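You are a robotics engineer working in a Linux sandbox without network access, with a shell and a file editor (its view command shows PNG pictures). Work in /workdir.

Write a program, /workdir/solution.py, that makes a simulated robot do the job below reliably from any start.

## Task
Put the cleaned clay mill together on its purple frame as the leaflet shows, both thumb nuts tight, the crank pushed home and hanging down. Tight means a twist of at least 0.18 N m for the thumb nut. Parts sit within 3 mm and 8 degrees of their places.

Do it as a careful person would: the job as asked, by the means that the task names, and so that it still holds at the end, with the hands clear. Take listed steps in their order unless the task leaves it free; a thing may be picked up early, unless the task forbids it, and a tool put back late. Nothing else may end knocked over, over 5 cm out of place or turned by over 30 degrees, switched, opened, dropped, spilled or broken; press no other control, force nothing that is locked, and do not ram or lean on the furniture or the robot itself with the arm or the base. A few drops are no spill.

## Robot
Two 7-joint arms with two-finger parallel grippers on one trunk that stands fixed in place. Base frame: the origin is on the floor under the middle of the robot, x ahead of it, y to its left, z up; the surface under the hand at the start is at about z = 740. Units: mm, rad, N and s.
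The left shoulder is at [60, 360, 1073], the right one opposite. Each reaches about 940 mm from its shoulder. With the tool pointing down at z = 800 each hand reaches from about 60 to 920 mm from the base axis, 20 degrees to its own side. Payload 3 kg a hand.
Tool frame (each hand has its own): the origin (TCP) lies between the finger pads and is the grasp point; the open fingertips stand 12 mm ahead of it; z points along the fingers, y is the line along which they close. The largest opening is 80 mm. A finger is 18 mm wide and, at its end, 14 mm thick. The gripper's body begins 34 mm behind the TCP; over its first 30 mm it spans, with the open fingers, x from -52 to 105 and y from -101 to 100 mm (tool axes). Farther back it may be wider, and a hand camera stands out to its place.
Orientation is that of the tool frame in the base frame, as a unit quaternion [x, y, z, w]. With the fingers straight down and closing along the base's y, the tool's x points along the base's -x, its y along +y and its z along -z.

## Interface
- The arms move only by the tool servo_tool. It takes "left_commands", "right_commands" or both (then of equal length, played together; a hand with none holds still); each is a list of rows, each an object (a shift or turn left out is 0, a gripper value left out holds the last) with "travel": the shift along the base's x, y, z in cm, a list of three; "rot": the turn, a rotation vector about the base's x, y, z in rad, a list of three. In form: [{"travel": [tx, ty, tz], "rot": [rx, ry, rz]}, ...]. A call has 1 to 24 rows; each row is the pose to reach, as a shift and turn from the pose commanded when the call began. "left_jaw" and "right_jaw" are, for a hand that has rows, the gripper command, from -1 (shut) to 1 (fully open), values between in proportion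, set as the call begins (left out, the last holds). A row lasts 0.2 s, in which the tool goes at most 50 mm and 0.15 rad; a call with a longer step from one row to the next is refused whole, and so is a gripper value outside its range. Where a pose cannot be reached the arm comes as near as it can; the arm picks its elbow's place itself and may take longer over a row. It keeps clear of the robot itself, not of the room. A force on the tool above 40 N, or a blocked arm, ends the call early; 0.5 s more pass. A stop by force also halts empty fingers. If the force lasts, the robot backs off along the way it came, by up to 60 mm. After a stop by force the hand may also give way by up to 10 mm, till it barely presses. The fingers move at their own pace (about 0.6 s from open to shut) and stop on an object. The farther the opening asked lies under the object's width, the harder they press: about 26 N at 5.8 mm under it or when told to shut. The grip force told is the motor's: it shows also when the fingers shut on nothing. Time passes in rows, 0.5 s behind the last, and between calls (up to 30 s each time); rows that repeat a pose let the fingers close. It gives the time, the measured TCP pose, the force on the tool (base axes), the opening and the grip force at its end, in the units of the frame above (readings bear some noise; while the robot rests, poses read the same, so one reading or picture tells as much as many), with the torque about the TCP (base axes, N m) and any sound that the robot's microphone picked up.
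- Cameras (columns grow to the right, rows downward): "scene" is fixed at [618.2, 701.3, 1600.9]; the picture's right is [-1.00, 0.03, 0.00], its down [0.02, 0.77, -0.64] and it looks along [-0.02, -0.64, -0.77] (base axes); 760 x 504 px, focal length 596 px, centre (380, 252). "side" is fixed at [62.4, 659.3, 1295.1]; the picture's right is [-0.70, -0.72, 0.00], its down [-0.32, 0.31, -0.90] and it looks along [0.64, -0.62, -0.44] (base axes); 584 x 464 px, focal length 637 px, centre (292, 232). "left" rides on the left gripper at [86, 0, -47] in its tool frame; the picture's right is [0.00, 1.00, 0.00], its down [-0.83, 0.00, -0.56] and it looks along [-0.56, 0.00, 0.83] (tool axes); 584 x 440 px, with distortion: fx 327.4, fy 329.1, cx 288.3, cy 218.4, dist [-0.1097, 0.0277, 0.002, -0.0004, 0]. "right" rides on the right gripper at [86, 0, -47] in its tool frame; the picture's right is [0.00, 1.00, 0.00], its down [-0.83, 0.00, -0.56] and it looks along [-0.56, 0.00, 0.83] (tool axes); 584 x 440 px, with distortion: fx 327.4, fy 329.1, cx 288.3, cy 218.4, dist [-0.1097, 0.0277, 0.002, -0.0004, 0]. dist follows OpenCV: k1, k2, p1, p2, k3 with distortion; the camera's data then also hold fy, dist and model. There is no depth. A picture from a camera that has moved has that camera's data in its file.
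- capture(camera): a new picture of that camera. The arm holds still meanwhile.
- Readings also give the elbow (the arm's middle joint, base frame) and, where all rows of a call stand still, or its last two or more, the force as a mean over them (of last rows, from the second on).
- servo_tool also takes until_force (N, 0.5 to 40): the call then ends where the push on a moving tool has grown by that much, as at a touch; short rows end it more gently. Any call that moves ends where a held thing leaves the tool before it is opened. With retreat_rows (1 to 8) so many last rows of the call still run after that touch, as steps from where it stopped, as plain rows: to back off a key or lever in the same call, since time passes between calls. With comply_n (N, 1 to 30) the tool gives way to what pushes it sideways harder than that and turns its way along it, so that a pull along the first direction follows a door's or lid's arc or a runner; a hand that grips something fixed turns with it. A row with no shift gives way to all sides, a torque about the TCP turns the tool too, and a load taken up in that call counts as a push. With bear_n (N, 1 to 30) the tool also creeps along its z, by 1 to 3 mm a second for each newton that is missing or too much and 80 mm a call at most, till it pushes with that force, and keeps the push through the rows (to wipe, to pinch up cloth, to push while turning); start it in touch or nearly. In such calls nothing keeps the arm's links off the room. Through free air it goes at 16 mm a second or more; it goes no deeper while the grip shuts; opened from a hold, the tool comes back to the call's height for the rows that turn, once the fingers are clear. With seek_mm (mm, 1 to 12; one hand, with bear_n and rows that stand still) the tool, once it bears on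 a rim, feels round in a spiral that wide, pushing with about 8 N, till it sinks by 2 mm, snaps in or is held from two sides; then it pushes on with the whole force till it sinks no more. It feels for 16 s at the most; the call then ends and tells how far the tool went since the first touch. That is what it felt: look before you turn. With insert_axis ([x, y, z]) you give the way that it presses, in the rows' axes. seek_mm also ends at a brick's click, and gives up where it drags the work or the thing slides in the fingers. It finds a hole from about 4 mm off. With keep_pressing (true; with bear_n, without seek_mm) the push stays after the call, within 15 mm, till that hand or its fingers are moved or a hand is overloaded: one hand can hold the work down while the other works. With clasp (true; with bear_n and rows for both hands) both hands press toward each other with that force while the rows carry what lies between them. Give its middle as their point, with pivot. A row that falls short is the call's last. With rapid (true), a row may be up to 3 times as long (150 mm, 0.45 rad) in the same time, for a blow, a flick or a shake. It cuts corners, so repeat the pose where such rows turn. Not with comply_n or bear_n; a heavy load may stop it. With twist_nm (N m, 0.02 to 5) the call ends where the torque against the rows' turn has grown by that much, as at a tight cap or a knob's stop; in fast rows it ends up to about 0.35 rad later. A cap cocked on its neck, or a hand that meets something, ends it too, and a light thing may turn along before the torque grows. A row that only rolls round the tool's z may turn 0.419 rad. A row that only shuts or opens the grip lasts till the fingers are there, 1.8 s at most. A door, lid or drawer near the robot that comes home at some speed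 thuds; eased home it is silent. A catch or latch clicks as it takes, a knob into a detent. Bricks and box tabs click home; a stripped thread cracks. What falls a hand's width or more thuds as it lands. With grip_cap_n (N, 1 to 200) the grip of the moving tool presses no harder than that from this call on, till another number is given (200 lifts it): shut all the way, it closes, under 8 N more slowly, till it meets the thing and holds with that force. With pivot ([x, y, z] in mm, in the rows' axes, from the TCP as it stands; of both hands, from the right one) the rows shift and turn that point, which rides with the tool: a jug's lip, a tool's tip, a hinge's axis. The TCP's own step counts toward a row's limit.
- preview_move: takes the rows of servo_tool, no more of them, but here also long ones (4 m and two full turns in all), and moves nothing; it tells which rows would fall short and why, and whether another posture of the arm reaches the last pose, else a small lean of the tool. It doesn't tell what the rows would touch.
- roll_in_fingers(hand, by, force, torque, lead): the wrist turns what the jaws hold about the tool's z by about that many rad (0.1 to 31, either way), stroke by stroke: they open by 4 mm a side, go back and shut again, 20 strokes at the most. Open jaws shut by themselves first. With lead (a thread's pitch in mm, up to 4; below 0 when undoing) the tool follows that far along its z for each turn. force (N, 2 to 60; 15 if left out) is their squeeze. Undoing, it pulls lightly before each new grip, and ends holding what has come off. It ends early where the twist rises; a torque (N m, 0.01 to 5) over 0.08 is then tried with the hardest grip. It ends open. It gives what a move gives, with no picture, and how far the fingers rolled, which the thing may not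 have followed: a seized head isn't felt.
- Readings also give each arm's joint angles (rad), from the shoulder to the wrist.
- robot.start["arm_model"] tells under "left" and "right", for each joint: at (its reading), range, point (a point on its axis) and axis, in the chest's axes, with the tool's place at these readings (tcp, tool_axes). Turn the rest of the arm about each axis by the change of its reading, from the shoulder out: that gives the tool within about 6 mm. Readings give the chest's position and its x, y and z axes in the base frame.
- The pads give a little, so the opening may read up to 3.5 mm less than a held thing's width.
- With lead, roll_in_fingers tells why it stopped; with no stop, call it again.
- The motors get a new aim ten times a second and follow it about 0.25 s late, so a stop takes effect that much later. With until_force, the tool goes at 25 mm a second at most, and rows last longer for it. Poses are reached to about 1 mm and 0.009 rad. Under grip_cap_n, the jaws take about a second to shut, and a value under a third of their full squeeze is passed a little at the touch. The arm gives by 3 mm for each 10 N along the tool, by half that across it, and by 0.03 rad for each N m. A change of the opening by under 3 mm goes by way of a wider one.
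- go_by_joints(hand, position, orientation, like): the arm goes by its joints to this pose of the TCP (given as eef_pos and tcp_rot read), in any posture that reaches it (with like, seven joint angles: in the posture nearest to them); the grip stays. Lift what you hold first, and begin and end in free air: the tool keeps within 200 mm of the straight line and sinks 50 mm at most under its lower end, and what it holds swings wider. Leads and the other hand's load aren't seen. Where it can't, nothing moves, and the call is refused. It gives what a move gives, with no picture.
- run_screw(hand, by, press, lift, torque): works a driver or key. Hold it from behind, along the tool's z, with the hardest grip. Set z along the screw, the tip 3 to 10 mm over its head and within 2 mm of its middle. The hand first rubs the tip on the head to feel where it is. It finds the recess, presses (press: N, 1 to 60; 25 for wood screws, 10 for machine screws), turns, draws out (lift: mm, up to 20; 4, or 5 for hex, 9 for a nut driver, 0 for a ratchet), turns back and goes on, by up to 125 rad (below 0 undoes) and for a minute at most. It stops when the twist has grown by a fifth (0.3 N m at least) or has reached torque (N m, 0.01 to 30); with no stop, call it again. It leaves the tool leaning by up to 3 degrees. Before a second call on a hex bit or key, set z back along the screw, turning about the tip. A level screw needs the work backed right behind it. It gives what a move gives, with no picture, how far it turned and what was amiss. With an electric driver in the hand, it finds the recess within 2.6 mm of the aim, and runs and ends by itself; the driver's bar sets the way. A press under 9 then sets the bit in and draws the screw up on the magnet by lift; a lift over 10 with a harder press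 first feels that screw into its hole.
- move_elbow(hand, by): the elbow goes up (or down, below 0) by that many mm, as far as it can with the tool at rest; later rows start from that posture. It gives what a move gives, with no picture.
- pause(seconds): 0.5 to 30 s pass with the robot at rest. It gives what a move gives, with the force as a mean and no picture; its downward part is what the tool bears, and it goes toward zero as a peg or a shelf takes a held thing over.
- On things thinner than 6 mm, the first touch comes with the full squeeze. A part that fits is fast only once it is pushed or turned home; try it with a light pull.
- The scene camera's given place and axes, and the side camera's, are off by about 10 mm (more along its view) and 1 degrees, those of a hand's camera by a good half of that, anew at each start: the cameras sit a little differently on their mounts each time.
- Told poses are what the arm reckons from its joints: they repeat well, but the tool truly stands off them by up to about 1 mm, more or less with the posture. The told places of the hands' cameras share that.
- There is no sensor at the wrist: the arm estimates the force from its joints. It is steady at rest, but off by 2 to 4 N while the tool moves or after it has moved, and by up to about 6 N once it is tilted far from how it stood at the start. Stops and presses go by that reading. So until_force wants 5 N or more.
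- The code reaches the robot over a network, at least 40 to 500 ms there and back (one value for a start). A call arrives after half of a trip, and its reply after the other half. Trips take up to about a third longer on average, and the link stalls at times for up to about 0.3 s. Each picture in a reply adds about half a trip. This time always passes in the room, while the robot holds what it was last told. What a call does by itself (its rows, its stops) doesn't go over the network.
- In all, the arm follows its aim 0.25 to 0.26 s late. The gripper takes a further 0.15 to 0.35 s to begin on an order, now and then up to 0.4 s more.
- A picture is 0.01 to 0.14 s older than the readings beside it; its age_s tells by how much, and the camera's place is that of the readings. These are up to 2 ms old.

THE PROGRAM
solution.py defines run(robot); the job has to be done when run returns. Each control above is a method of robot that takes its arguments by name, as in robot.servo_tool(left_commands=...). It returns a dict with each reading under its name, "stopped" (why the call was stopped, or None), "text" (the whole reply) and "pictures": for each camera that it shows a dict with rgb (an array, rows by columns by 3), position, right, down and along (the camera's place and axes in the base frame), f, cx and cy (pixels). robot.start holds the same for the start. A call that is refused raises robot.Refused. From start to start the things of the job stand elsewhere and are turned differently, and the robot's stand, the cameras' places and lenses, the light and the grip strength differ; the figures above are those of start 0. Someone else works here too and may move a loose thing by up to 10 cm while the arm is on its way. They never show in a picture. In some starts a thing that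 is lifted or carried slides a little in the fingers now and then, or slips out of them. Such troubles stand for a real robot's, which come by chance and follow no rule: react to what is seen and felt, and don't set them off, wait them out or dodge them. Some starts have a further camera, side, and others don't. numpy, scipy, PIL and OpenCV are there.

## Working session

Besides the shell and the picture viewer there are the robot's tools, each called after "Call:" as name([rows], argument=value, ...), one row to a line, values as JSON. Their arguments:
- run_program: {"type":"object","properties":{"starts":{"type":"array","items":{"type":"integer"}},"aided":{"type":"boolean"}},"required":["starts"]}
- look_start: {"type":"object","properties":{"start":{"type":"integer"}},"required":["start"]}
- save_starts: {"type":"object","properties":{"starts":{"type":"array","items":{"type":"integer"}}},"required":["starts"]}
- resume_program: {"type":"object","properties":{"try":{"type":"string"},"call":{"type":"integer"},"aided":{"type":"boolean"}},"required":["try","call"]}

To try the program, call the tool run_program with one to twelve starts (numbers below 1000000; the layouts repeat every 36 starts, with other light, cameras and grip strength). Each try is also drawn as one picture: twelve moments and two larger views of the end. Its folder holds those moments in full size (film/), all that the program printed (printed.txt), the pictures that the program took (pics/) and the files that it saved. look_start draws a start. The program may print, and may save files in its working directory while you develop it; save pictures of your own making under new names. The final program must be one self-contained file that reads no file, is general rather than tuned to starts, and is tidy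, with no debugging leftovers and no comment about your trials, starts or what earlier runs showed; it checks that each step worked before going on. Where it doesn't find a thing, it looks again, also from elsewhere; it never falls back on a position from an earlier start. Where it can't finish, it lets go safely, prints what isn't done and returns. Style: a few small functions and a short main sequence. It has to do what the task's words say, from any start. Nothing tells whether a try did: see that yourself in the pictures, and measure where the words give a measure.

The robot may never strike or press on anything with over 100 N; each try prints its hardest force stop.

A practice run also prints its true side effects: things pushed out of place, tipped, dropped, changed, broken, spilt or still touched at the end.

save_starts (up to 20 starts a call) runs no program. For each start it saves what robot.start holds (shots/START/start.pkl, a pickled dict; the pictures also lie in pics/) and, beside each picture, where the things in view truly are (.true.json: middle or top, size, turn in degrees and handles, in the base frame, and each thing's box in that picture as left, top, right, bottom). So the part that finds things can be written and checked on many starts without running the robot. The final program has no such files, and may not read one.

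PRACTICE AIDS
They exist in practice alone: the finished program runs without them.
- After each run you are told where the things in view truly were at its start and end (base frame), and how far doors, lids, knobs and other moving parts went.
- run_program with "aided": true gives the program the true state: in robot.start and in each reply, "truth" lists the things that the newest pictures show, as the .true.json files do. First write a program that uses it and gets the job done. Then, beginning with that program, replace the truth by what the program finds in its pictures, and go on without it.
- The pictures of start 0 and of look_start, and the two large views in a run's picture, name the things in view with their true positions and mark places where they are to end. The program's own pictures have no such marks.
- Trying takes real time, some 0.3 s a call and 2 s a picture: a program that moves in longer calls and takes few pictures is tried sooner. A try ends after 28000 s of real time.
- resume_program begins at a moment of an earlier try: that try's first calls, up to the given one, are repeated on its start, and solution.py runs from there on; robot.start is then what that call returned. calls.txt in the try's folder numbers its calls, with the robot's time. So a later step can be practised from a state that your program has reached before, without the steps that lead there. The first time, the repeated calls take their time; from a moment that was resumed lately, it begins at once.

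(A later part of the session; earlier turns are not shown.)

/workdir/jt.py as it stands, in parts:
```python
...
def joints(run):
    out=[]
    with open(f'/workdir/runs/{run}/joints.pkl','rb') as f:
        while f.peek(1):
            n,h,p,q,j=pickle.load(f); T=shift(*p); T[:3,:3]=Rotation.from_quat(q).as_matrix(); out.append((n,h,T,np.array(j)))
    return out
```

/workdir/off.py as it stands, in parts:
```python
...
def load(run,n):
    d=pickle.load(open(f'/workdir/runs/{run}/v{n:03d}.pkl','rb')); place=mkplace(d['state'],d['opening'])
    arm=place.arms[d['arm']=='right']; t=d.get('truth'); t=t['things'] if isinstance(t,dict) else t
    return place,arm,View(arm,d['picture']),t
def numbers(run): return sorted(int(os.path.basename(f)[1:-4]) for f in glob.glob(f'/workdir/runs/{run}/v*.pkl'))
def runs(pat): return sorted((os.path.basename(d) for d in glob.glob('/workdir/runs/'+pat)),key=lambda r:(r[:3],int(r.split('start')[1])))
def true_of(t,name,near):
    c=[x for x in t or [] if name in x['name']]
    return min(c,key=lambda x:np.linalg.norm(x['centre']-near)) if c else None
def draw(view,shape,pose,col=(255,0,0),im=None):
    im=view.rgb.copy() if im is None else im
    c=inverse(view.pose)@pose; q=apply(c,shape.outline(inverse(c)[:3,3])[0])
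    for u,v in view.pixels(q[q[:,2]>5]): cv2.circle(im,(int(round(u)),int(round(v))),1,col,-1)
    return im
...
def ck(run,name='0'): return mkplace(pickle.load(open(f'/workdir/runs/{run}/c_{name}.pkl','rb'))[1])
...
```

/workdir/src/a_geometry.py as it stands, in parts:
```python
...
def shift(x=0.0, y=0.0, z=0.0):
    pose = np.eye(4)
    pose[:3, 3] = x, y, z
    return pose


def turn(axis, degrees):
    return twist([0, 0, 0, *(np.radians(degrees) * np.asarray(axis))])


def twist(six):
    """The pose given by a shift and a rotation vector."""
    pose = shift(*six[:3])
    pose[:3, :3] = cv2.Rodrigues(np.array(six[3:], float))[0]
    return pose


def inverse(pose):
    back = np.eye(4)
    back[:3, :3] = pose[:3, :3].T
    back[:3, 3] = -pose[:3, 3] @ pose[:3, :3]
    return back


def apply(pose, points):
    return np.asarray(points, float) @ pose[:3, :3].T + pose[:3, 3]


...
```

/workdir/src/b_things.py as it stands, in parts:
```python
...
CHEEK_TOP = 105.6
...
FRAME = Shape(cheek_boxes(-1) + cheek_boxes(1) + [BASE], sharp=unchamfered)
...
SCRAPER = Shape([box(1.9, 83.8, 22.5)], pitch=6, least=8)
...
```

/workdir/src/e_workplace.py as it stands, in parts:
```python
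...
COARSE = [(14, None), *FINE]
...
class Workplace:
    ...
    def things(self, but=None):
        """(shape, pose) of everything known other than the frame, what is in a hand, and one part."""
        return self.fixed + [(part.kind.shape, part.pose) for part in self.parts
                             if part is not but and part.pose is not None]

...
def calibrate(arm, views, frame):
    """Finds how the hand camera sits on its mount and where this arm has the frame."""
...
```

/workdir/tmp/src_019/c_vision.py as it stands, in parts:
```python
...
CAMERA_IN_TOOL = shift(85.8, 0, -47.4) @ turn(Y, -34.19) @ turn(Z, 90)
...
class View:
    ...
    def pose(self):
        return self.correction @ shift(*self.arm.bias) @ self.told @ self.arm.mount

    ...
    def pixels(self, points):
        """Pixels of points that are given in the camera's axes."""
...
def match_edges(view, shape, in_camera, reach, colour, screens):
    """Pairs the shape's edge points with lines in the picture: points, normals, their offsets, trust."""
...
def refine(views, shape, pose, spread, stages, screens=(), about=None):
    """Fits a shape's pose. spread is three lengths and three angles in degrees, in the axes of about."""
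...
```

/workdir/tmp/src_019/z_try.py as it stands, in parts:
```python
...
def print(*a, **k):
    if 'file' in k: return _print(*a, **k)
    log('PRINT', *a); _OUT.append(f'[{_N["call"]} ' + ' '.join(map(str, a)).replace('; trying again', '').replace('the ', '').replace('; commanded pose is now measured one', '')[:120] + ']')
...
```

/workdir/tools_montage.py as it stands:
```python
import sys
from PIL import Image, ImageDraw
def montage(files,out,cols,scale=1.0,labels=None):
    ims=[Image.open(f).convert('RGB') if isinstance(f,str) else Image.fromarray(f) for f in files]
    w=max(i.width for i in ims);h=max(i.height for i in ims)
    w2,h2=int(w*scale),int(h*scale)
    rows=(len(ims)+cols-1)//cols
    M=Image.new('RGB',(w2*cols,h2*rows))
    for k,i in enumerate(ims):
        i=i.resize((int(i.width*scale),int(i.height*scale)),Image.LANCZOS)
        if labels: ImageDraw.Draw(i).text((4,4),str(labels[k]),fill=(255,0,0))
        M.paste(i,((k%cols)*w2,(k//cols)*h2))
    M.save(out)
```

```bash
cd /workdir && ./lg.sh 021_start123 137 164 150; grep -E "v1(4[6-9]|5[0-9]|6[0-2]) FRAME" runs/021_start123/log.txt | cut -c1-75
```

```text
#137 t317 l 11r [282.7 -147.1 -206.9] {jaw: -0.62} -> [682.6 322.5 842.3] o 15.4 0.0
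 v138 SCRAPER sup 0.41 moved [-0.58 -4.58 0.01] [-0. -0. 0.63] at [682.24 318.26 770.48]
#139 t318 l 2r [-0.5 -4.5 -9.8] -> [681.7 318.6 833.0] o 15.4 0.1
#140 t321 l 10r [0.1 -0.1 -45.] {uf: 8.0} -> [682.4 318.1 788.1] o 15.4 0.1
#141 t323 l 5r [0. 0. 0.] {jaw: -1.0} -> [682.4 318.1 788.1] o 3.3 37.1
#142 t325 l 5r [0. 0. 30.] -> [682.5 317.7 817.9] o 3.3 37.8
 v143 TRUE scraper in tool [3.4 -0.2 -0.7] -85.0 0 [778.0 823.0]
 v143 SCRAPER sup 0.77 moved [-1.18 2.04 2.66] [-1.35 -0.81 0.55] at [679.73 317.7 803.63]
#144 t334 l 19r [65.2 -269.1 82.] -> [747.6 48.9 899.9] o 3.3 36.8
#145 t337 r 14r [123.8 461.1 -66.5] {jaw: 1.0} -> [523.1 -8.6 983.7] o 79.9 0.0
 v146 TRUE scraper in tool [2.7 -0.4 -0.6] -90.0 7 [851.0 915.0]
#148 t340 l 4r [1. 0.2 -12.6] -> [748.4 48.9 887.5] o 3.3 36.8
 v149 TRUE scraper in tool [3. -0.2 -0.1] -91.0 1 [847.0 893.0]
#151 t342 l 2r [0.5 -0.3 0.3] -> [748.5 48.9 887.4] o 3.3 37.2
 v152 TRUE scraper in tool [2.9 -0.2 -0.2] -90.0 1 [846.0 894.0]
#154 t344 l 2r [-0.6 5.1 0.1] -> [748.5 54.0 887.9] o 3.3 37.0
 v155 TRUE scraper in tool [3.1 -0.5 -0.7] -90.0 0 [848.0 894.0]
#157 t347 l 2r [0.2 1.2 -0.3] -> [748.9 55.2 887.5] o 3.3 36.6
#158 t352 l 22r [-0. -0. -7.5] {uf: 14} -> [749.2 54.8 885.0] F [0.3 0.8 8.4] o 3.3 37.2
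 v159 TRUE scraper in tool [3. -0.3 -0.6] -90.0 1 [843.0 892.0]
#161 t356 l 11r [-0. -0. -27.5] {uf: 8} -> [748.7 53.4 864.2] o 3.5 36.6 {stopped: " 10 (left hand): touch
#162 t358 l 6r [-0.1 1.8 -11.8] {uf: 10} -> [748.7 54.3 858.0] F [0.0 -1.7 7.5] o 3.5 37.1
#163 t360 l 7r [0. 0. 35.] -> [748.0 56.9 887.4] o 3.5 37.2
PRINT the scraper did not go in; trying again
#164 t361 l 2r [0. 0. 20.] -> [748.7 56.9 908.5] o 3.5 36.7
   v146 FRAME sup 0.63 moved [-0.91 -1.83  0.35] [-0.01  0.   -0.09] at [70
   v146 FRAME sup 0.63 moved [-0.91 -1.8   0.36] [-0.01  0.   -0.08] at [70
   v147 FRAME sup 0.72 moved [-0.16  0.94  0.55] [0.01 0.   0.19] at [705.3
   v147 FRAME sup 0.73 moved [-0.16  0.94  0.56] [0.01 0.   0.19] at [705.3
   v149 FRAME sup 0.60 moved [-0.32 -0.62  0.31] [ 0.   -0.   -0.21] at [70
   v149 FRAME sup 0.59 moved [-0.37 -0.83  0.22] [ 0.   -0.   -0.24] at [70
   v150 FRAME sup 0.72 moved [-0.07  1.04  0.47] [0.01 0.   0.21] at [705.4
   v150 FRAME sup 0.72 moved [-0.07  1.04  0.47] [0.01 0.   0.21] at [705.4
   v152 FRAME sup 0.59 moved [-0.71 -0.59  0.15] [-0.   -0.   -0.17] at [70
   v152 FRAME sup 0.58 moved [-0.72 -0.67  0.13] [-0.   -0.   -0.19] at [70
   v153 FRAME sup 0.74 moved [-0.22  0.96  0.47] [0.01 0.   0.18] at [705.3
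   v153 FRAME sup 0.74 moved [-0.24  0.96  0.47] [0.01 0.   0.17] at [705.2
   v155 FRAME sup 0.55 moved [-0.27 -0.58  0.28] [-0.   -0.   -0.19] at [70
   v155 FRAME sup 0.56 moved [-0.28 -0.64  0.26] [-0.   -0.   -0.21] at [70
   v156 FRAME sup 0.73 moved [-0.2   0.91  0.5 ] [0.01 0.   0.18] at [705.3
   v156 FRAME sup 0.73 moved [-0.2   0.91  0.5 ] [0.01 0.   0.18] at [705.3
   v159 FRAME sup 0.53 moved [-0.51 -0.64  0.19] [-0.01  0.   -0.02] at [70
   v159 FRAME sup 0.72 moved [-1.11 -2.82 -0.72] [ 0.01 -0.   -0.24] at [70
   v160 FRAME sup 0.72 moved [-0.11  1.01  0.41] [0.01 0.   0.18] at [705.4
   v160 FRAME sup 0.72 moved [-0.12  1.01  0.4 ] [0.01 0.   0.16] at [705.4
```

```bash
cd /workdir && grep -n "stopped" runs/021_start132/log.txt | cut -c1-330 | head -5; cat > tmp/ba.py <<'EOF'
from off import *
import re,sys
from multiprocessing import Pool
np.set_printoptions(precision=1)
def s6(T): return np.r_[T[:3,3],np.degrees(Rotation.from_matrix(T[:3,:3]).as_rotvec())*4]
def one(a):
    run,name=a; L=open(f'runs/{run}/log.txt').read(); place=ck(run); A=place.arms[name=='right']
    ns=numbers(run); ns=(ns[6:9] if name=='left' else ns[11:14])+sorted(set(map(int,re.findall(r'v(\d+) FRAME',L))))[:44]
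    M=[]
    for n in ns:
        pl,arm,v,t=load(run,n)
        if arm.name!=name: continue
        v.arm=A; sc=pl.things()+[(s,(v.tool if o is arm else o.aim)@p) for o in pl.arms for s,p in o.loads]
        p,s=max((refine([v],FRAME,shift(*d)@A.frame,(1.5,1.5,1,.2,.2,.3),st,sc,about=A.frame@shift(z=CHEEK_TOP)) for d in ((0,0),(0,2),(0,-2),(2,0),(-2,0)) for st in (COARSE,)),key=lambda o:o[1])
        if s>.6: M.append((v,match_edges(v,FRAME,inverse(v.pose)@p,2,None,sc)))
    from scipy.optimize import least_squares
    def res(x,lens):
        out=[]
        for i,(v,(P,N,O,T)) in enumerate(M):
            c=inverse(v.pose@twist(x[:6]*(1,1,1,.004,.004,.004)))@shift(*x[6:9]+x[13+3*i:16+3*i])@A.frame@turn(Z,x[9])
            px=(v.pixels(apply(c,P))-v.centre)*(1+lens*x[10]/100)+v.centre+lens*x[11:13]
            out.append(((px*N).sum(1)-O)*T**.5)
        return np.r_[np.concatenate(out),x[13:]*6,x[10:13]*.01]
    a,b=[least_squares(res,np.zeros(13+3*len(M)),args=(l,),loss='soft_l1',f_scale=1.5,max_nfev=12) for l in (0,1)]
    return f"{run} {name[0]} {len(M)} dmount {a.x[:6]} frame {a.x[6:9]} scatter {a.x[13:].reshape(-1,3).std(0)} cost {a.cost:.0f} | {b.cost:.0f} lens {b.x[10:13]} {b.x[:3]}"
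with Pool(2) as P: print('\n'.join(P.map(one,[(r,n) for r in ('021_start123','021_start137','021_start122','020_start121') for n in ('left','right')])))
EOF
time python - < tmp/ba.py
```

```text
102:#59 t148 r 22r [ 0.   0.  -7.5] {'until_force': 14} -> [706.7, -113.9, 807.1] F [0.1, 0.5, -0.5] M [-0.28, -0.27, -0.15] o 0.0 31.1 {'stopped': 'stopped in row 8 (right hand): the held thing left the tool; the commanded pose is now the measured one'}
114:#72 t211 r 20r [ -0.   18.8 -53.5] {'until_force': 8.0} -> [677.2, -48.2, 778.8] F [-0.3, 1.3, 2.5] M [-0.3, -0.15, 0.12] o 0.0 29.7 {'stopped': "stopped in row 20 (right hand): the force on the tool changed by as much as was asked; the commanded pose now lies on the row's line, as far along as the tool got"}
130:#90 t281 r 24r [-119.8  -13.8   38.8]  -> [707.1, -70.1, 779.7] F [1.4, 0.3, -1.0] M [0.03, 0.08, 0.18] o 0.0 0.1 {'stopped': 'stopped in row 7 (right hand): the force on the tool passed its limit at 59 N (the readings are from after the stop); the commanded pose is now the measured one', 'stops so far': '1, the hardest at 5
171:#124 t396 l 10r [ -0.1  -0.1 -30. ] {'until_force': 8.0} -> [370.7, -74.6, 766.7] F [0.9, -0.9, 0.1] M [0.27, 0.05, 0.13] o 2.1 39.8 {'stopped': "stopped in row 9 (left hand): the force on the tool changed by as much as was asked; the commanded pose now lies on the row's line, as far along as the tool got", 'stops so far': '
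172:#125 t398 l 4r [-1.  -0.2 -5.2] {'until_force': 10.0} -> [370.0, -75.2, 766.6] F [1.2, -0.8, -0.5] M [0.28, 0.2, 0.21] o 2.1 39.7 {'stopped': "stopped in row 4 (left hand): the force on the tool changed by as much as was asked; the commanded pose now lies on the row's line, as far along as the tool got", 'stops so far': '1, 
021_start123 l 27 dmount [ 0.5 -1.9 -2.1 -1.  -0.6  0.2] frame [-1.2  0.3  1.4] scatter [1.  1.1 0.7] cost 1312 | 1300 lens [ 0.2 -0.1 -0.6] [ 0.7 -1.4 -3. ]
021_start123 r 23 dmount [-0.  -0.3  0.5  0.4 -0.6 -0.1] frame [ 0.1  0.3 -0.4] scatter [0.2 0.2 0.2] cost 1132 | 1124 lens [0.3 0.4 0.5] [-0.1 -0.1 -0. ]
021_start137 l 23 dmount [ 2.5  0.3 -3.5 -1.4 -2.6  3. ] frame [-0.6 -0.1  3.7] scatter [0.2 0.2 0.2] cost 905 | 899 lens [-0.1 -0.6 -0.3] [ 2.4  0.3 -3.4]
021_start137 r 19 dmount [-0.   0.5 -1.   0.   0.1 -0.1] frame [-0.2  0.1  0.9] scatter [0.1 0.1 0.1] cost 521 | 517 lens [ 0.2 -0.3  0.7] [-0.   0.7 -1.4]
021_start122 l 21 dmount [-0.1  0.2 -0.3 -0.2  0.1  0.5] frame [-0.  -0.3  0.3] scatter [0.2 0.4 0.1] cost 470 | 465 lens [ 0.1 -0.8 -0.2] [-0.2  0.1 -0.4]
021_start122 r 26 dmount [ 0.2  0.1 -0.2  0.  -0.2 -0.1] frame [-0.1 -0.1  0.1] scatter [0.1 0.2 0.1] cost 594 | 584 lens [ 0.2 -0.7  0.1] [ 0.1  0.2 -0.6]
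020_start121 l 20 dmount [ 0.1 -0.1 -0.9 -0.6 -0.1  0.4] frame [0.  0.1 0.7] scatter [0.2 0.1 0.2] cost 635 | 614 lens [0.3 0.1 0.3] [ 0.1 -0.1 -1.4]
020_start121 r 30 dmount [ 1.9 -0.8 -0.3 -0.8 -2.1  2.4] frame [-0.2 -0.3 -0. ] scatter [0.1 0.3 0.2] cost 632 | 613 lens [ 0.2 -0.7 -1.5] [ 1.9 -0.7 -0.6]
real	1m33.334s
user	2m37.563s
sys	0m0.838s
```

```bash
cd /workdir && cat > tmp/y.py <<'EOF'
from off import *
ims=[]
for n,m in ((152,155),(153,155),(149,152),(150,152)):
    place,arm,v,t=load('021_start123',n); p2=load('021_start123',m)[0]; L=p2.arms[0]
    tool=load('021_start123',n if arm.name=='left' else n-1)[2].tool
    im=draw(v,SCRAPER,tool@L.held,(0,255,0)); ims.append(draw(v,FRAME,arm.frame,im=im)); print(L.held[:3,3],true_of(t,'scraper',tool[:3,3])['centre'],(tool@L.held)[:3,3])
cv2.imwrite('tmp/a.png',np.vstack([np.hstack(ims[:2]),np.hstack(ims[2:])])[...,::-1])
for n in (295,297): print(true_of(load('021_start137',n)[3],'nut',np.array([705,38,880]))['centre'])
EOF
python - < tmp/y.py
```

```text
[ 0.6 -0.5 17. ] [748.0, 52.0, 870.0] [745.4  45.9 870.7]
[ 0.6 -0.5 17. ] [748.0, 52.0, 870.0] [745.4  45.9 870.7]
[ 5.5 -0.9 16.9] [748.0, 52.0, 870.0] [745.4  50.5 871. ]
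[ 5.5 -0.9 16.9] [748.0, 52.0, 870.0] [745.4  50.5 871. ]
[704.0, 38.0, 892.0]
[708.0, 39.0, 879.0]
```

View /workdir/tmp/a.png

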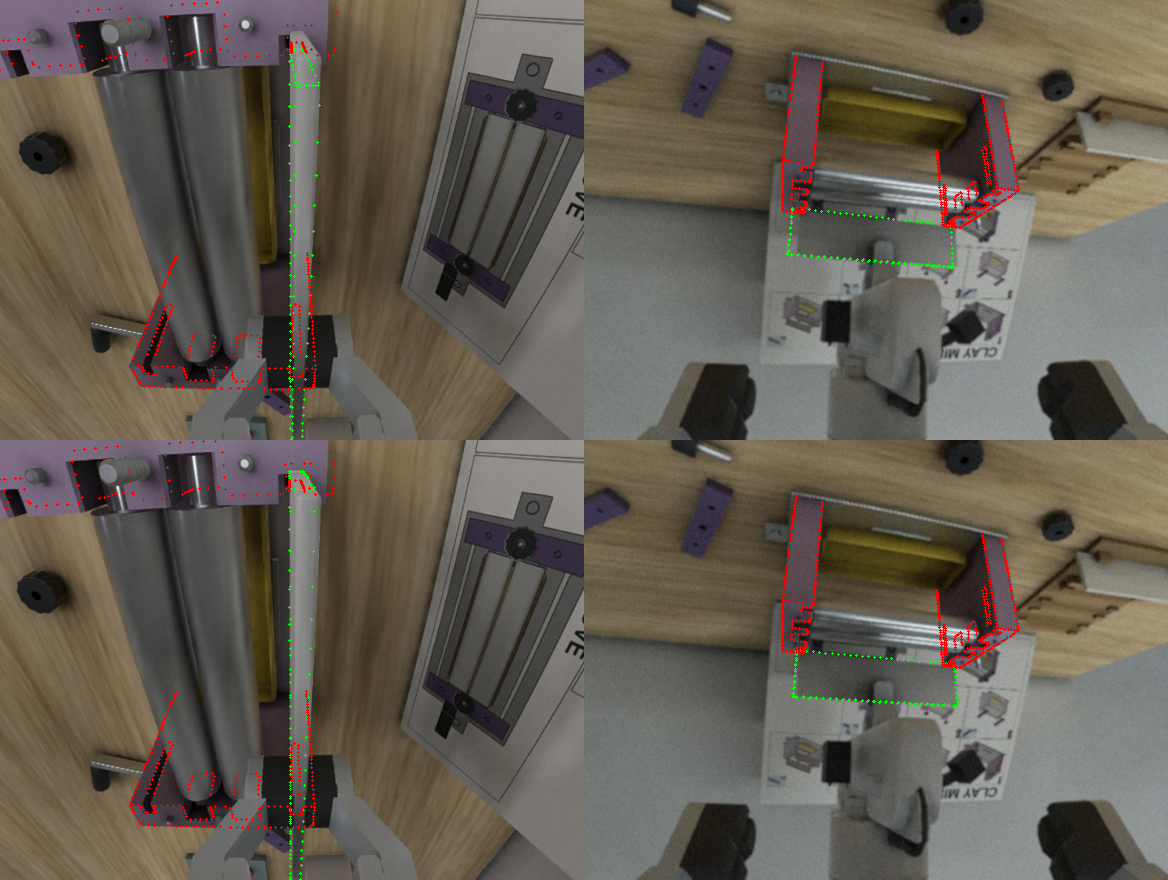

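```bash
cd /workdir && cat > tmp/y.py <<'EOF'
from off import *
def s6(T): return np.r_[T[:3,3],np.degrees(Rotation.from_matrix(T[:3,:3]).as_rotvec())*4.36]
ims=[]
for run,name in (('021_start123','left'),('021_start137','left'),('020_start121','right'),('021_start122','left')):
    place=ck(run); A=place.arms[name=='right']; ns=numbers(run); ns=ns[6:9] if name=='left' else ns[11:14]
    print(run,name,'bias',A.bias,np.std(A.offsets,0),'mount',s6(A.mount),'frame',A.frame[:3,3])
    vs=[load(run,n)[2] for n in ns]
    for v in vs: v.arm=A
    if len(ims)<2: ims.append(np.hstack([draw(v,FRAME,A.frame) for v in vs]))
    f0=A.frame
    for d in ((0,0),(5,5),(-8,3)):
        x,s=calibrate(A,vs,shift(*d,740-f0[2,3])@f0); print('   ',s6(A.mount),A.frame[:3,3],'%.3f'%s)
cv2.imwrite('tmp/a.png',cv2.resize(np.vstack(ims),None,fx=.85,fy=.85)[...,::-1])
EOF
python - < tmp/y.py
```

```text
021_start123 left bias [-1.6  1.1  7.3] [2.1 1.9 0.7] mount [ -4.8  -1.7 -14.5  -0.4   3.7   1.1] frame [704.5  51.1 740.3]
    [ -4.8  -1.9 -14.5  -0.7   3.6   1. ] [704.5  51.1 740.3] 0.730
    [ -4.7  -1.9 -14.5  -0.7   3.6   1. ] [704.5  51.1 740.3] 0.731
    [ -4.8  -1.9 -14.5  -0.6   3.6   1. ] [704.5  51.1 740.3] 0.730
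021_start137 left bias [-1.9 -0.1  3.4] [0.9 1.  0.4] mount [ -6.2  -3.8 -14.1   0.7   5.1  -3.2] frame [704.5 -48.8 740.4]
    [ -6.2  -3.9 -13.9   0.7   5.1  -3.3] [704.6 -48.5 740.4] 0.727
    [ -6.3  -3.9 -13.9   0.7   5.2  -3.4] [704.6 -48.5 740.4] 0.727
    [ -6.3  -3.9 -13.9   0.7   5.2  -3.4] [704.6 -48.5 740.4] 0.727
020_start121 right bias [0.3 0.6 0.3] [0.2 0.1 0.2] mount [ 3.6  5.4  9.3  0.7  2.5 -1. ] frame [705.9   2.  739.8]
    [ 3.8  5.1  9.4  0.4  2.2 -0.5] [706.    2.1 739.9] 0.906
    [ 3.8  5.1  9.4  0.4  2.2 -0.5] [706.    2.1 739.9] 0.906
    [ 3.8  5.1  9.4  0.4  2.2 -0.5] [706.    2.1 739.9] 0.906
021_start122 left bias [ 0.4 -0.4  0.1] [0.2 0.3 0.2] mount [ 3.5  1.7 -4.2 -1.  -0.5  0.8] frame [ 704.9 -100.7  740.4]
    [ 3.4  1.7 -4.2 -1.  -0.5  0.7] [ 704.9 -100.7  740.4] 0.859
    [ 3.4  1.7 -4.2 -1.  -0.5  0.7] [ 704.9 -100.7  740.4] 0.859
    [ 3.4  1.7 -4.2 -1.  -0.5  0.7] [ 704.9 -100.7  740.4] 0.860
```

View /workdir/tmp/a.png

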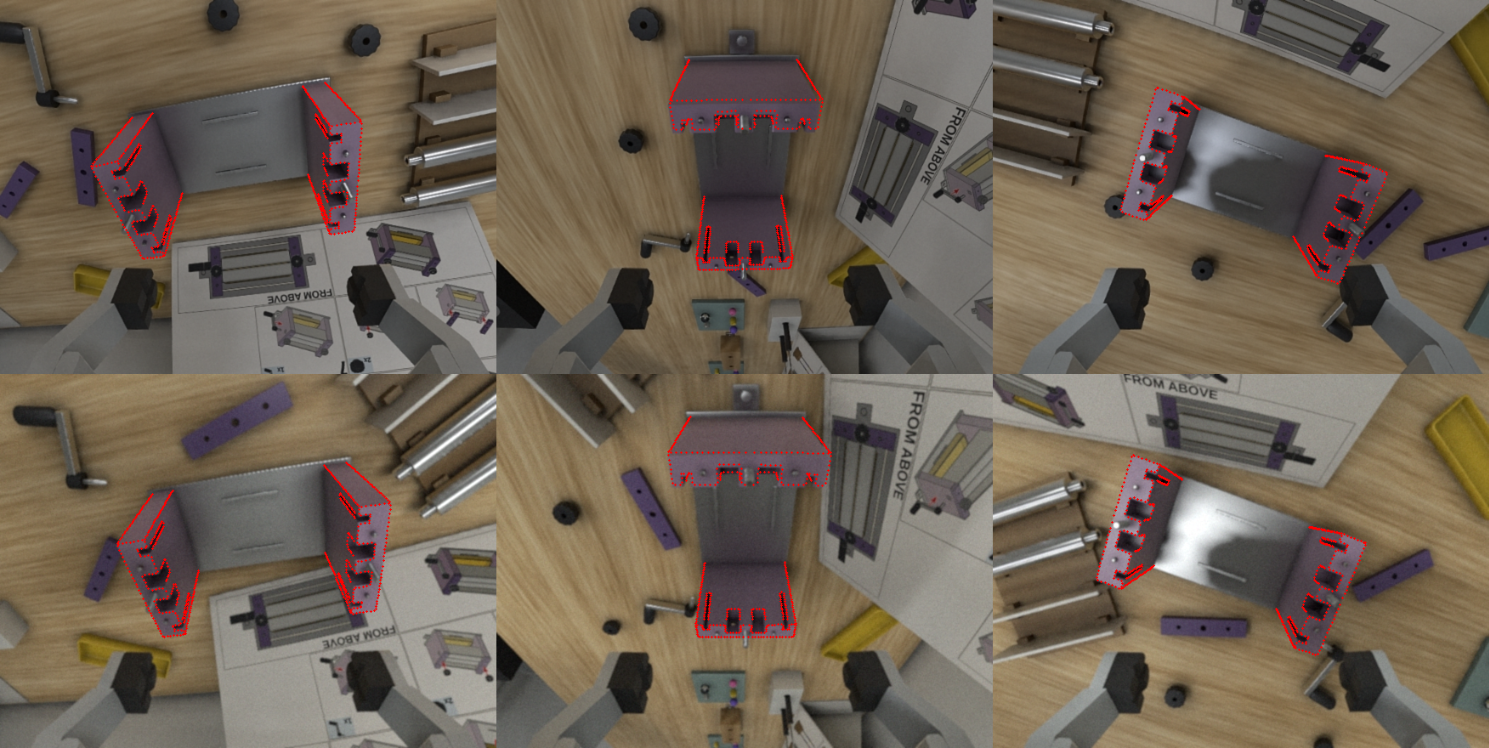

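```bash
cd /workdir && cat > tmp/y.py <<'EOF'
from off import *
def recs(run):
    f=open(f'runs/{run}/joints.pkl','rb'); out=[]
    while True:
        try: out.append(pickle.load(f))
        except EOFError: return out
rows=[]
for run in runs('020_*')+runs('021_*')+runs('018_*')+runs('019_*'):
    J=recs(run); D={'left':[],'right':[]}
    for n in numbers(run)[:70]:
        d=pickle.load(open(f'runs/{run}/v{n:03d}.pkl','rb')); j=[x for x in J if x[0]<n and x[1]==d['arm']][-1]; p=d['picture']
        D[d['arm']].append((Rotation.from_quat(j[3]).as_matrix(),np.array(p['position'])-j[2],np.transpose([p['right'],p['down'],p['along']])))
    for name,L in D.items():
        X_=[]
        for l in (L,L[:6]):
            A=np.vstack([np.c_[R,-np.eye(3)] for R,o,_ in l]); b=np.concatenate([o for _,o,_ in l]); X_.append(np.linalg.lstsq(A,b,rcond=None)[0]); 
            if l is L: r=(A@X_[0]-b).std()
        rot=np.mean([np.degrees(Rotation.from_matrix(R.T@C@CAMERA_IN_TOOL[:3,:3].T).as_rotvec()) for R,_,C in L],0)
        rows.append(np.r_[X_[0][:3]-CAMERA_IN_TOOL[:3,3],X_[0][3:],rot,r,(X_[1]-X_[0])[3:]])
        if abs(rows[-1][:3]).max()>.5 or abs(rot).max()>.2: print(run,name,rows[-1])
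rows=np.array(rows); np.set_printoptions(precision=2); print(len(rows),'\n',np.median(rows,0),'\n',rows.std(0))
EOF
python - < tmp/y.py
```

```text
020_start123 left [-4.8  0.   6.9  0.5  0.4 -0.  -0.  -0.1 -0.1  0.2 -0.   0.1 -0.2]
020_start123 right [ 0.   0.1 -0.6  0.3 -0.5  0.9  0.1 -0.  -0.   0.1 -0.1 -0.1  0.5]
020_start125 right [-2.  -0.   2.9 -0.8  0.4  0.3 -0.   0.   0.1  0.2  0.1 -0.1  0.1]
020_start126 left [ 0.9  0.   0.7 -0.3  0.4  0.  -0.  -0.   0.   0.2  0.2  0.  -0.2]
020_start126 right [-0.1  0.   0.6  0.5  0.4 -0.3 -0.  -0.   0.   0.3  0.1  0.1  1. ]
020_start130 right [-0.1  0.1  0.8 -0.5 -0.  -0.5 -0.  -0.  -0.1  0.2 -0.  -0.1  1.1]
021_start122 left [-0.2 -0.   0.6  0.3 -0.6 -0.4 -0.  -0.   0.1  0.3  0.2  0.1  0.1]
021_start123 left [-4.8  0.   6.9  0.6  0.4  0.  -0.  -0.1 -0.   0.2  0.2  0.1 -0.7]
021_start137 left [-2.2  0.1  3.3 -0.6 -0.3  0.  -0.  -0.1 -0.   0.2  0.  -0.2 -0.5]
018_start31 left [-0.2 -0.   0.5 -0.4 -0.3 -0.5  0.  -0.  -0.   0.2  0.  -0.1  0.1]
018_start35 right [-0.1 -0.1  0.7  0.  -0.7 -0.3 -0.1  0.   0.   0.3  0.   0.1 -0.3]
019_start42 right [-0.6  0.1  1.  -0.4  0.5 -0.1  0.  -0.   0.   0.2 -0.   0.   0.5]
68 
 [-0.08 -0.01  0.1   0.07 -0.22  0.08 -0.   -0.02 -0.01  0.21  0.02  0.02 -0.17] 
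 [0.87 0.07 1.27 0.45 0.45 0.24 0.03 0.03 0.05 0.03 0.1  0.11 0.48]
```

```bash
cd /workdir && wc -l src/*.py && cat src/a_geometry.py src/b_things.py
```

```text
  199 src/a_geometry.py
   51 src/b_things.py
  283 src/c_vision.py
  218 src/d_arm.py
  270 src/e_workplace.py
  159 src/f_grips.py
  167 src/g_handling.py
  204 src/h_steps.py
   80 src/y_debug.py
   36 src/z_drop.py
   21 src/z_survey_test.py
   28 src/z_try.py
   52 src/z_try012.py
 1768 total
import heapq
import itertools
from collections import namedtuple
from contextlib import suppress
from functools import cached_property

import cv2
import numpy as np
from scipy.ndimage import binary_erosion
from scipy.spatial import cKDTree
from scipy.spatial.transform import Rotation

X, Y, Z = np.eye(3)
RANDOM = np.random.default_rng(0)


# ---------------------------------------------------------------- poses (4 x 4, mm)

def shift(x=0.0, y=0.0, z=0.0):
    pose = np.eye(4)
    pose[:3, 3] = x, y, z
    return pose


def turn(axis, degrees):
    return twist([0, 0, 0, *(np.radians(degrees) * np.asarray(axis))])


def twist(six):
    """The pose given by a shift and a rotation vector."""
    pose = shift(*six[:3])
    pose[:3, :3] = cv2.Rodrigues(np.array(six[3:], float))[0]
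    return pose


def inverse(pose):
    back = np.eye(4)
    back[:3, :3] = pose[:3, :3].T
    back[:3, 3] = -pose[:3, 3] @ pose[:3, :3]
    return back


def apply(pose, points):
    return np.asarray(points, float) @ pose[:3, :3].T + pose[:3, 3]


def unit(vector):
    return vector / (np.linalg.norm(vector, axis=-1, keepdims=True) + 1e-12)


def ramp(value, low, high):
    return np.clip((value - low) / (high - low), 0, 1)


def gap(start, end):
    """The shift and the rotation vector, in base axes, that lead from one pose to another."""
    return end[:3, 3] - start[:3, 3], Rotation.from_matrix(end[:3, :3] @ start[:3, :3].T).as_rotvec()


def between(start, end, share):
    travel, rot = gap(start, end)
    return twist([*(start[:3, 3] + share * travel), *(share * rot)]) @ shift(*-start[:3, 3]) @ start


def pivoted(pose, change, axes):
    """A pose after a change that is given in other axes."""
    return axes @ change @ inverse(axes) @ pose


# ---------------------------------------------------------------- shapes

def box(x, y, z):
    """A box from three ranges; a single number stands for plus and minus that much."""
    return np.array([sorted(r) if np.ndim(r) else (-r, r) for r in (x, y, z)], float).T


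def circle(centre, axis, radius, count):
    """Points on a circle, and their tangents."""
    u = unit(np.cross(axis, X if abs(axis[0]) < 0.9 else Y))
    angles = np.linspace(0, 2 * np.pi, count, endpoint=False)[:, None]
    spokes = np.cos(angles) * u + np.sin(angles) * np.cross(axis, u)
    return centre + radius * spokes, np.cross(axis, spokes)


def along(start, end, pitch, least=1):
    count = max(least, int(np.linalg.norm(np.subtract(end, start)) / pitch))
    return start + np.subtract(end, start) * (np.arange(count)[:, None] + 0.5) / count


def distance_to_boxes(points, boxes):
    """Signed distance from points to the nearest of some boxes."""
    points, nearest = np.moveaxis(points, -1, 0).copy(), np.inf
    for low, high in boxes:
        x, y, z = (np.maximum(a - p, p - b) for p, a, b in zip(points, low, high))
        outside = np.sqrt(sum(np.maximum(beyond, 0) ** 2 for beyond in (x, y, z)))
        nearest = np.minimum(nearest, outside + np.minimum(np.maximum(np.maximum(x, y), z), 0))
    return nearest


def lowest(boxes, pose):
    return (np.asarray(boxes) * pose[2, :3]).min(1).sum(1).min() + pose[2, 3]


def distance_to_line(points, start, end):
    way = end - start
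    return np.linalg.norm(points - start - np.outer(np.clip((points - start) @ way / (way @ way), 0, 1), way), axis=1)


class Shape:
    """A rigid thing made of boxes and rods (start, end, radius), with rings (centre, normal, radius) on its faces.

    sharp picks the box edges that show in pictures; with a colour, only the outline of that colour counts.
    """

    def __init__(self, boxes=(), rods=(), rings=(), pitch=3.0, least=1, sharp=None, colour=None):
        self.boxes = np.reshape(boxes, (-1, 2, 3))
        self.rods = [(np.array(a, float), np.array(b, float), r) for a, b, r in rods]
        self.rings = [(np.array(c, float), np.array(n, float), r) for c, n, r in rings]
        self.pitch, self.colour = pitch, colour
        points, tangents = self._box_edges(least)
        keep = sharp(points, tangents) if sharp else slice(None)
        self.edges = points[keep], tangents[keep]
        self.solids = [np.array(list(itertools.product(*b.T))) for b in self.boxes]
        self.solids += [np.vstack([circle(c, unit(b - a), r, 16)[0] for c in (a, b)]) for a, b, r in self.rods]
        self.bounds = np.array([(solid.min(0), solid.max(0)) for solid in self.solids])
        self.hulls = [np.vstack([solid] + [along(p, q, 12) for p, q in self._struts(solid)]) for solid in self.solids]

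    @staticmethod
    def _struts(solid):
        if len(solid) > 8:
            return zip(*np.split(solid, 2))
        return [(p, q) for p, q in itertools.combinations(solid, 2) if (p != q).sum() == 1]

    def _box_edges(self, least):
        points, tangents = [np.zeros((0, 3))], [np.zeros((0, 3))]
        for corners, axis, i, j in itertools.product(self.boxes, range(3), (0, 1), (0, 1)):
            t, u, v = np.roll(np.eye(3), -axis, axis=0)
            foot = corners[i] * u + corners[j] * v
            line = along(foot + corners[0] * t, foot + corners[1] * t, self.pitch, least)
            around = line[:, None, None] + 0.1 * np.array([u + v, u - v, v - u, -u - v])[:, None]
            filled = ((around > self.boxes[:, 0]) & (around < self.boxes[:, 1])).all(3).any(2).sum(1)
            points.append(line[filled == 1])
            tangents.append(np.tile(t, (len(points[-1]), 1)))
        return np.vstack(points), np.vstack(tangents)

    @cached_property
    def skin(self):
        """Points all over the surface."""
        points = []
        for low, high in self.boxes:
            pitch = max(6, (high - low).max() / 25)
            grid = np.array(list(itertools.product(*(np.linspace(a, b, int((b - a) / pitch) + 2)
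                                                     for a, b in zip(low, high)))))
            points.append(grid[((grid == low) | (grid == high)).any(1)])
        for start, end, radius in self.rods:
            points += [circle(centre, unit(end - start), radius, int(4 + 2 * radius))[0]
                       for centre in (start, *along(start, end, 8), end)]
        return np.vstack(points)

    def apart(self, one, other):
        """How far the shape's corners are from each other, at the most, in two poses."""
        corners = np.vstack(self.solids)
        return np.linalg.norm(apply(one, corners) - apply(other, corners), axis=1).max()

    def hides(self, points, eye, grow=-0.3):
        """Which of the points this shape, grown by so much, covers from the eye."""
        rays = eye - points + 1e-9
        low = (self.boxes[:, 0] - grow - points[:, None]) / rays[:, None]
        high = (self.boxes[:, 1] + grow - points[:, None]) / rays[:, None]
        enter, leave = np.minimum(low, high).max(2), np.maximum(low, high).min(2)
        hidden = (np.maximum(enter, 0) < np.minimum(leave, 1)).any(1)
        for start, end, radius in self.rods:
            axis, length = unit(end - start), np.linalg.norm(end - start)
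            height, climb = (points - start) @ axis, rays @ axis
            off, drift = points - start - np.outer(height, axis), rays - np.outer(climb, axis)
            a, b = (drift ** 2).sum(1), (off * drift).sum(1)
            root = np.sqrt(np.maximum(b * b - a * ((off ** 2).sum(1) - (radius + grow) ** 2), 0))
            caps = np.array([-grow - height, length + grow - height]) / climb
            enter = np.maximum((-b - root) / a, caps.min(0))
            leave = np.minimum((-b + root) / a, caps.max(0))
            hidden |= np.maximum(enter, 0) < np.minimum(leave, 1)
        return hidden

    def outline(self, eye):
        """Points and tangents of the edges that show from the eye."""
        pieces = [self.edges]
        for start, end, radius in self.rods:
            axis = unit(end - start)
            pieces += [circle(cap, axis, radius, max(12, int(6.3 * radius / self.pitch))) for cap in (start, end)]
            out = eye - start - axis * ((eye - start) @ axis)
            near = radius / np.linalg.norm(out)
            for side in (-1, 1) if near < 1 else ():
                rim = radius * (near * unit(out) + side * np.sqrt(1 - near ** 2) * np.cross(axis, unit(out)))
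                line = along(start + rim, end + rim, self.pitch)
                pieces.append((line, np.tile(axis, (len(line), 1))))
        pieces += [circle(c, n, r, 12) for c, n, r in self.rings if unit(eye - c) @ n > 0.3]
        points, tangents = (np.vstack(p) for p in zip(*pieces))
        seen = ~self.hides(points, eye)
        return points[seen], tangents[seen]


# ---------------------------------------------------------------- the mill
# Its axes: x across the rollers, y along them and away from the crank, z up from the table.

TABLE = 740.0
CHEEK_TOP = 105.6
AXLE = 90.4
STUD_Y, STUD_TOP = 87.7, 124.5


def cheek_boxes(side):
    """One cheek with its two roller pockets and two scraper slots, all a little wider at the top."""
    pieces = [((0, 6.7), 76.75, CHEEK_TOP - 3), ((20.3, 39.6), 76.75, CHEEK_TOP - 3), ((44.1, 51.85), 76.75, CHEEK_TOP - 3),
              ((6.7, 20.3), 76.75, 84), ((39.6, 44.1), 76.75, 60), ((5.6, 21.4), 90.6, CHEEK_TOP),
              ((38.5, 45.2), 84.65, CHEEK_TOP)]
    half = [box(x, (y, 98.8), (6, top)) for x, y, top in pieces]
    half += [box(x, (76.75, 98.8), (CHEEK_TOP - 3, CHEEK_TOP)) for x in ((0, 5.6), (21.4, 38.5), (45.2, 51.85))]
    return [np.sort(one * (mirror, side, 1), axis=0) for one in half for mirror in (-1, 1)]


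def unchamfered(points, _):
    return (points[:, 2] > 7) & ~((abs(points[:, 2] - CHEEK_TOP + 3) < 2.9) & (abs(points[:, 0]) < 50))


BASE = box(54, 104, (0, 6))
FRAME = Shape(cheek_boxes(-1) + cheek_boxes(1) + [BASE], sharp=unchamfered)
CHEEKS = Shape([box(51.85, (76.75 * s, 98.8 * s), (6, CHEEK_TOP)) for s in (-1, 1)])
PLATE = Shape([BASE, box(11, 125, (0, 7))])
FRAME_BULK = Shape([*CHEEKS.boxes, *PLATE.boxes],
                   [((0, STUD_Y * s, CHEEK_TOP), (0, STUD_Y * s, STUD_TOP), 3) for s in (-1, 1)])
LEAFLET = Shape([box((0, 300), 210, (-2, 0))], pitch=8)
LEAFLET_LEAN = shift(z=3.5) @ turn(Y, -60)
LEAFLET_BULK = Shape([box((0, 300), 210, (-40, 0)), box((60, 150), 210, (-160, 0))], pitch=40)

REST = Shape([box(106, 70, (0, 6)), box(106, (45, 66), (0, 18)), box(106, (-66, -45), (0, 18))], pitch=40)

TRAY = Shape([box(28.3, 71.9, (6.5, 8.6)), box(27.2, 70.8, (-8.6, 6.5))], colour="yellow",
             sharp=lambda points, _: (abs(points[:, 0]) < 24) | (abs(points[:, 1]) < 67))
TRAY.skin = TRAY.skin[distance_to_boxes(TRAY.skin, [box(26, 69, (-7, 9))]) > 0]
ROLLER = Shape(rods=[((0, -75, 0), (0, 75, 0), 12.35), ((0, -90, 0), (0, 90, 0), 6.3)], pitch=2)
SCRAPER = Shape([box(1.9, 83.8, 22.5)], pitch=6, least=8)
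COVER = Shape([box(51.8, 10.85, 4.85)], pitch=2,
              rings=[((x, 0, 5 * s), s * Z, r) for s in (-1, 1) for x, r in ((-30, 2.8), (0, 3.7), (30, 2.8))])
NUT = Shape(rods=[((0, 0, -3), (0, 0, 7.8), 13.4), ((0, 0, -7.8), (0, 0, -2), 8)],
            rings=[((0, 0, 8 * s), s * Z, 3.2) for s in (-1, 1)], pitch=2)
CRANK = Shape([box(5.8, (-12.8, -6.2), (-64.5, 0))], pitch=2,
              rods=[((0, 0, 0), (0, 23, 0), 2.6), ((0, -15.7, 0), (0, 0, 0), 8.9), ((0, -52, -60), (0, -17, -60), 8.5)])
LOOKALIKES = {colour: {FRAME: of_frame, **{shape: [shape] for shape in (LEAFLET_BULK, *whole)}}
              for colour, of_frame, whole in (("yellow", [], []), ("purple", [CHEEKS], [COVER]), ("black", [], [NUT, CRANK]),
                                              ("grey", [PLATE], [ROLLER, SCRAPER, NUT, CRANK]))}
```

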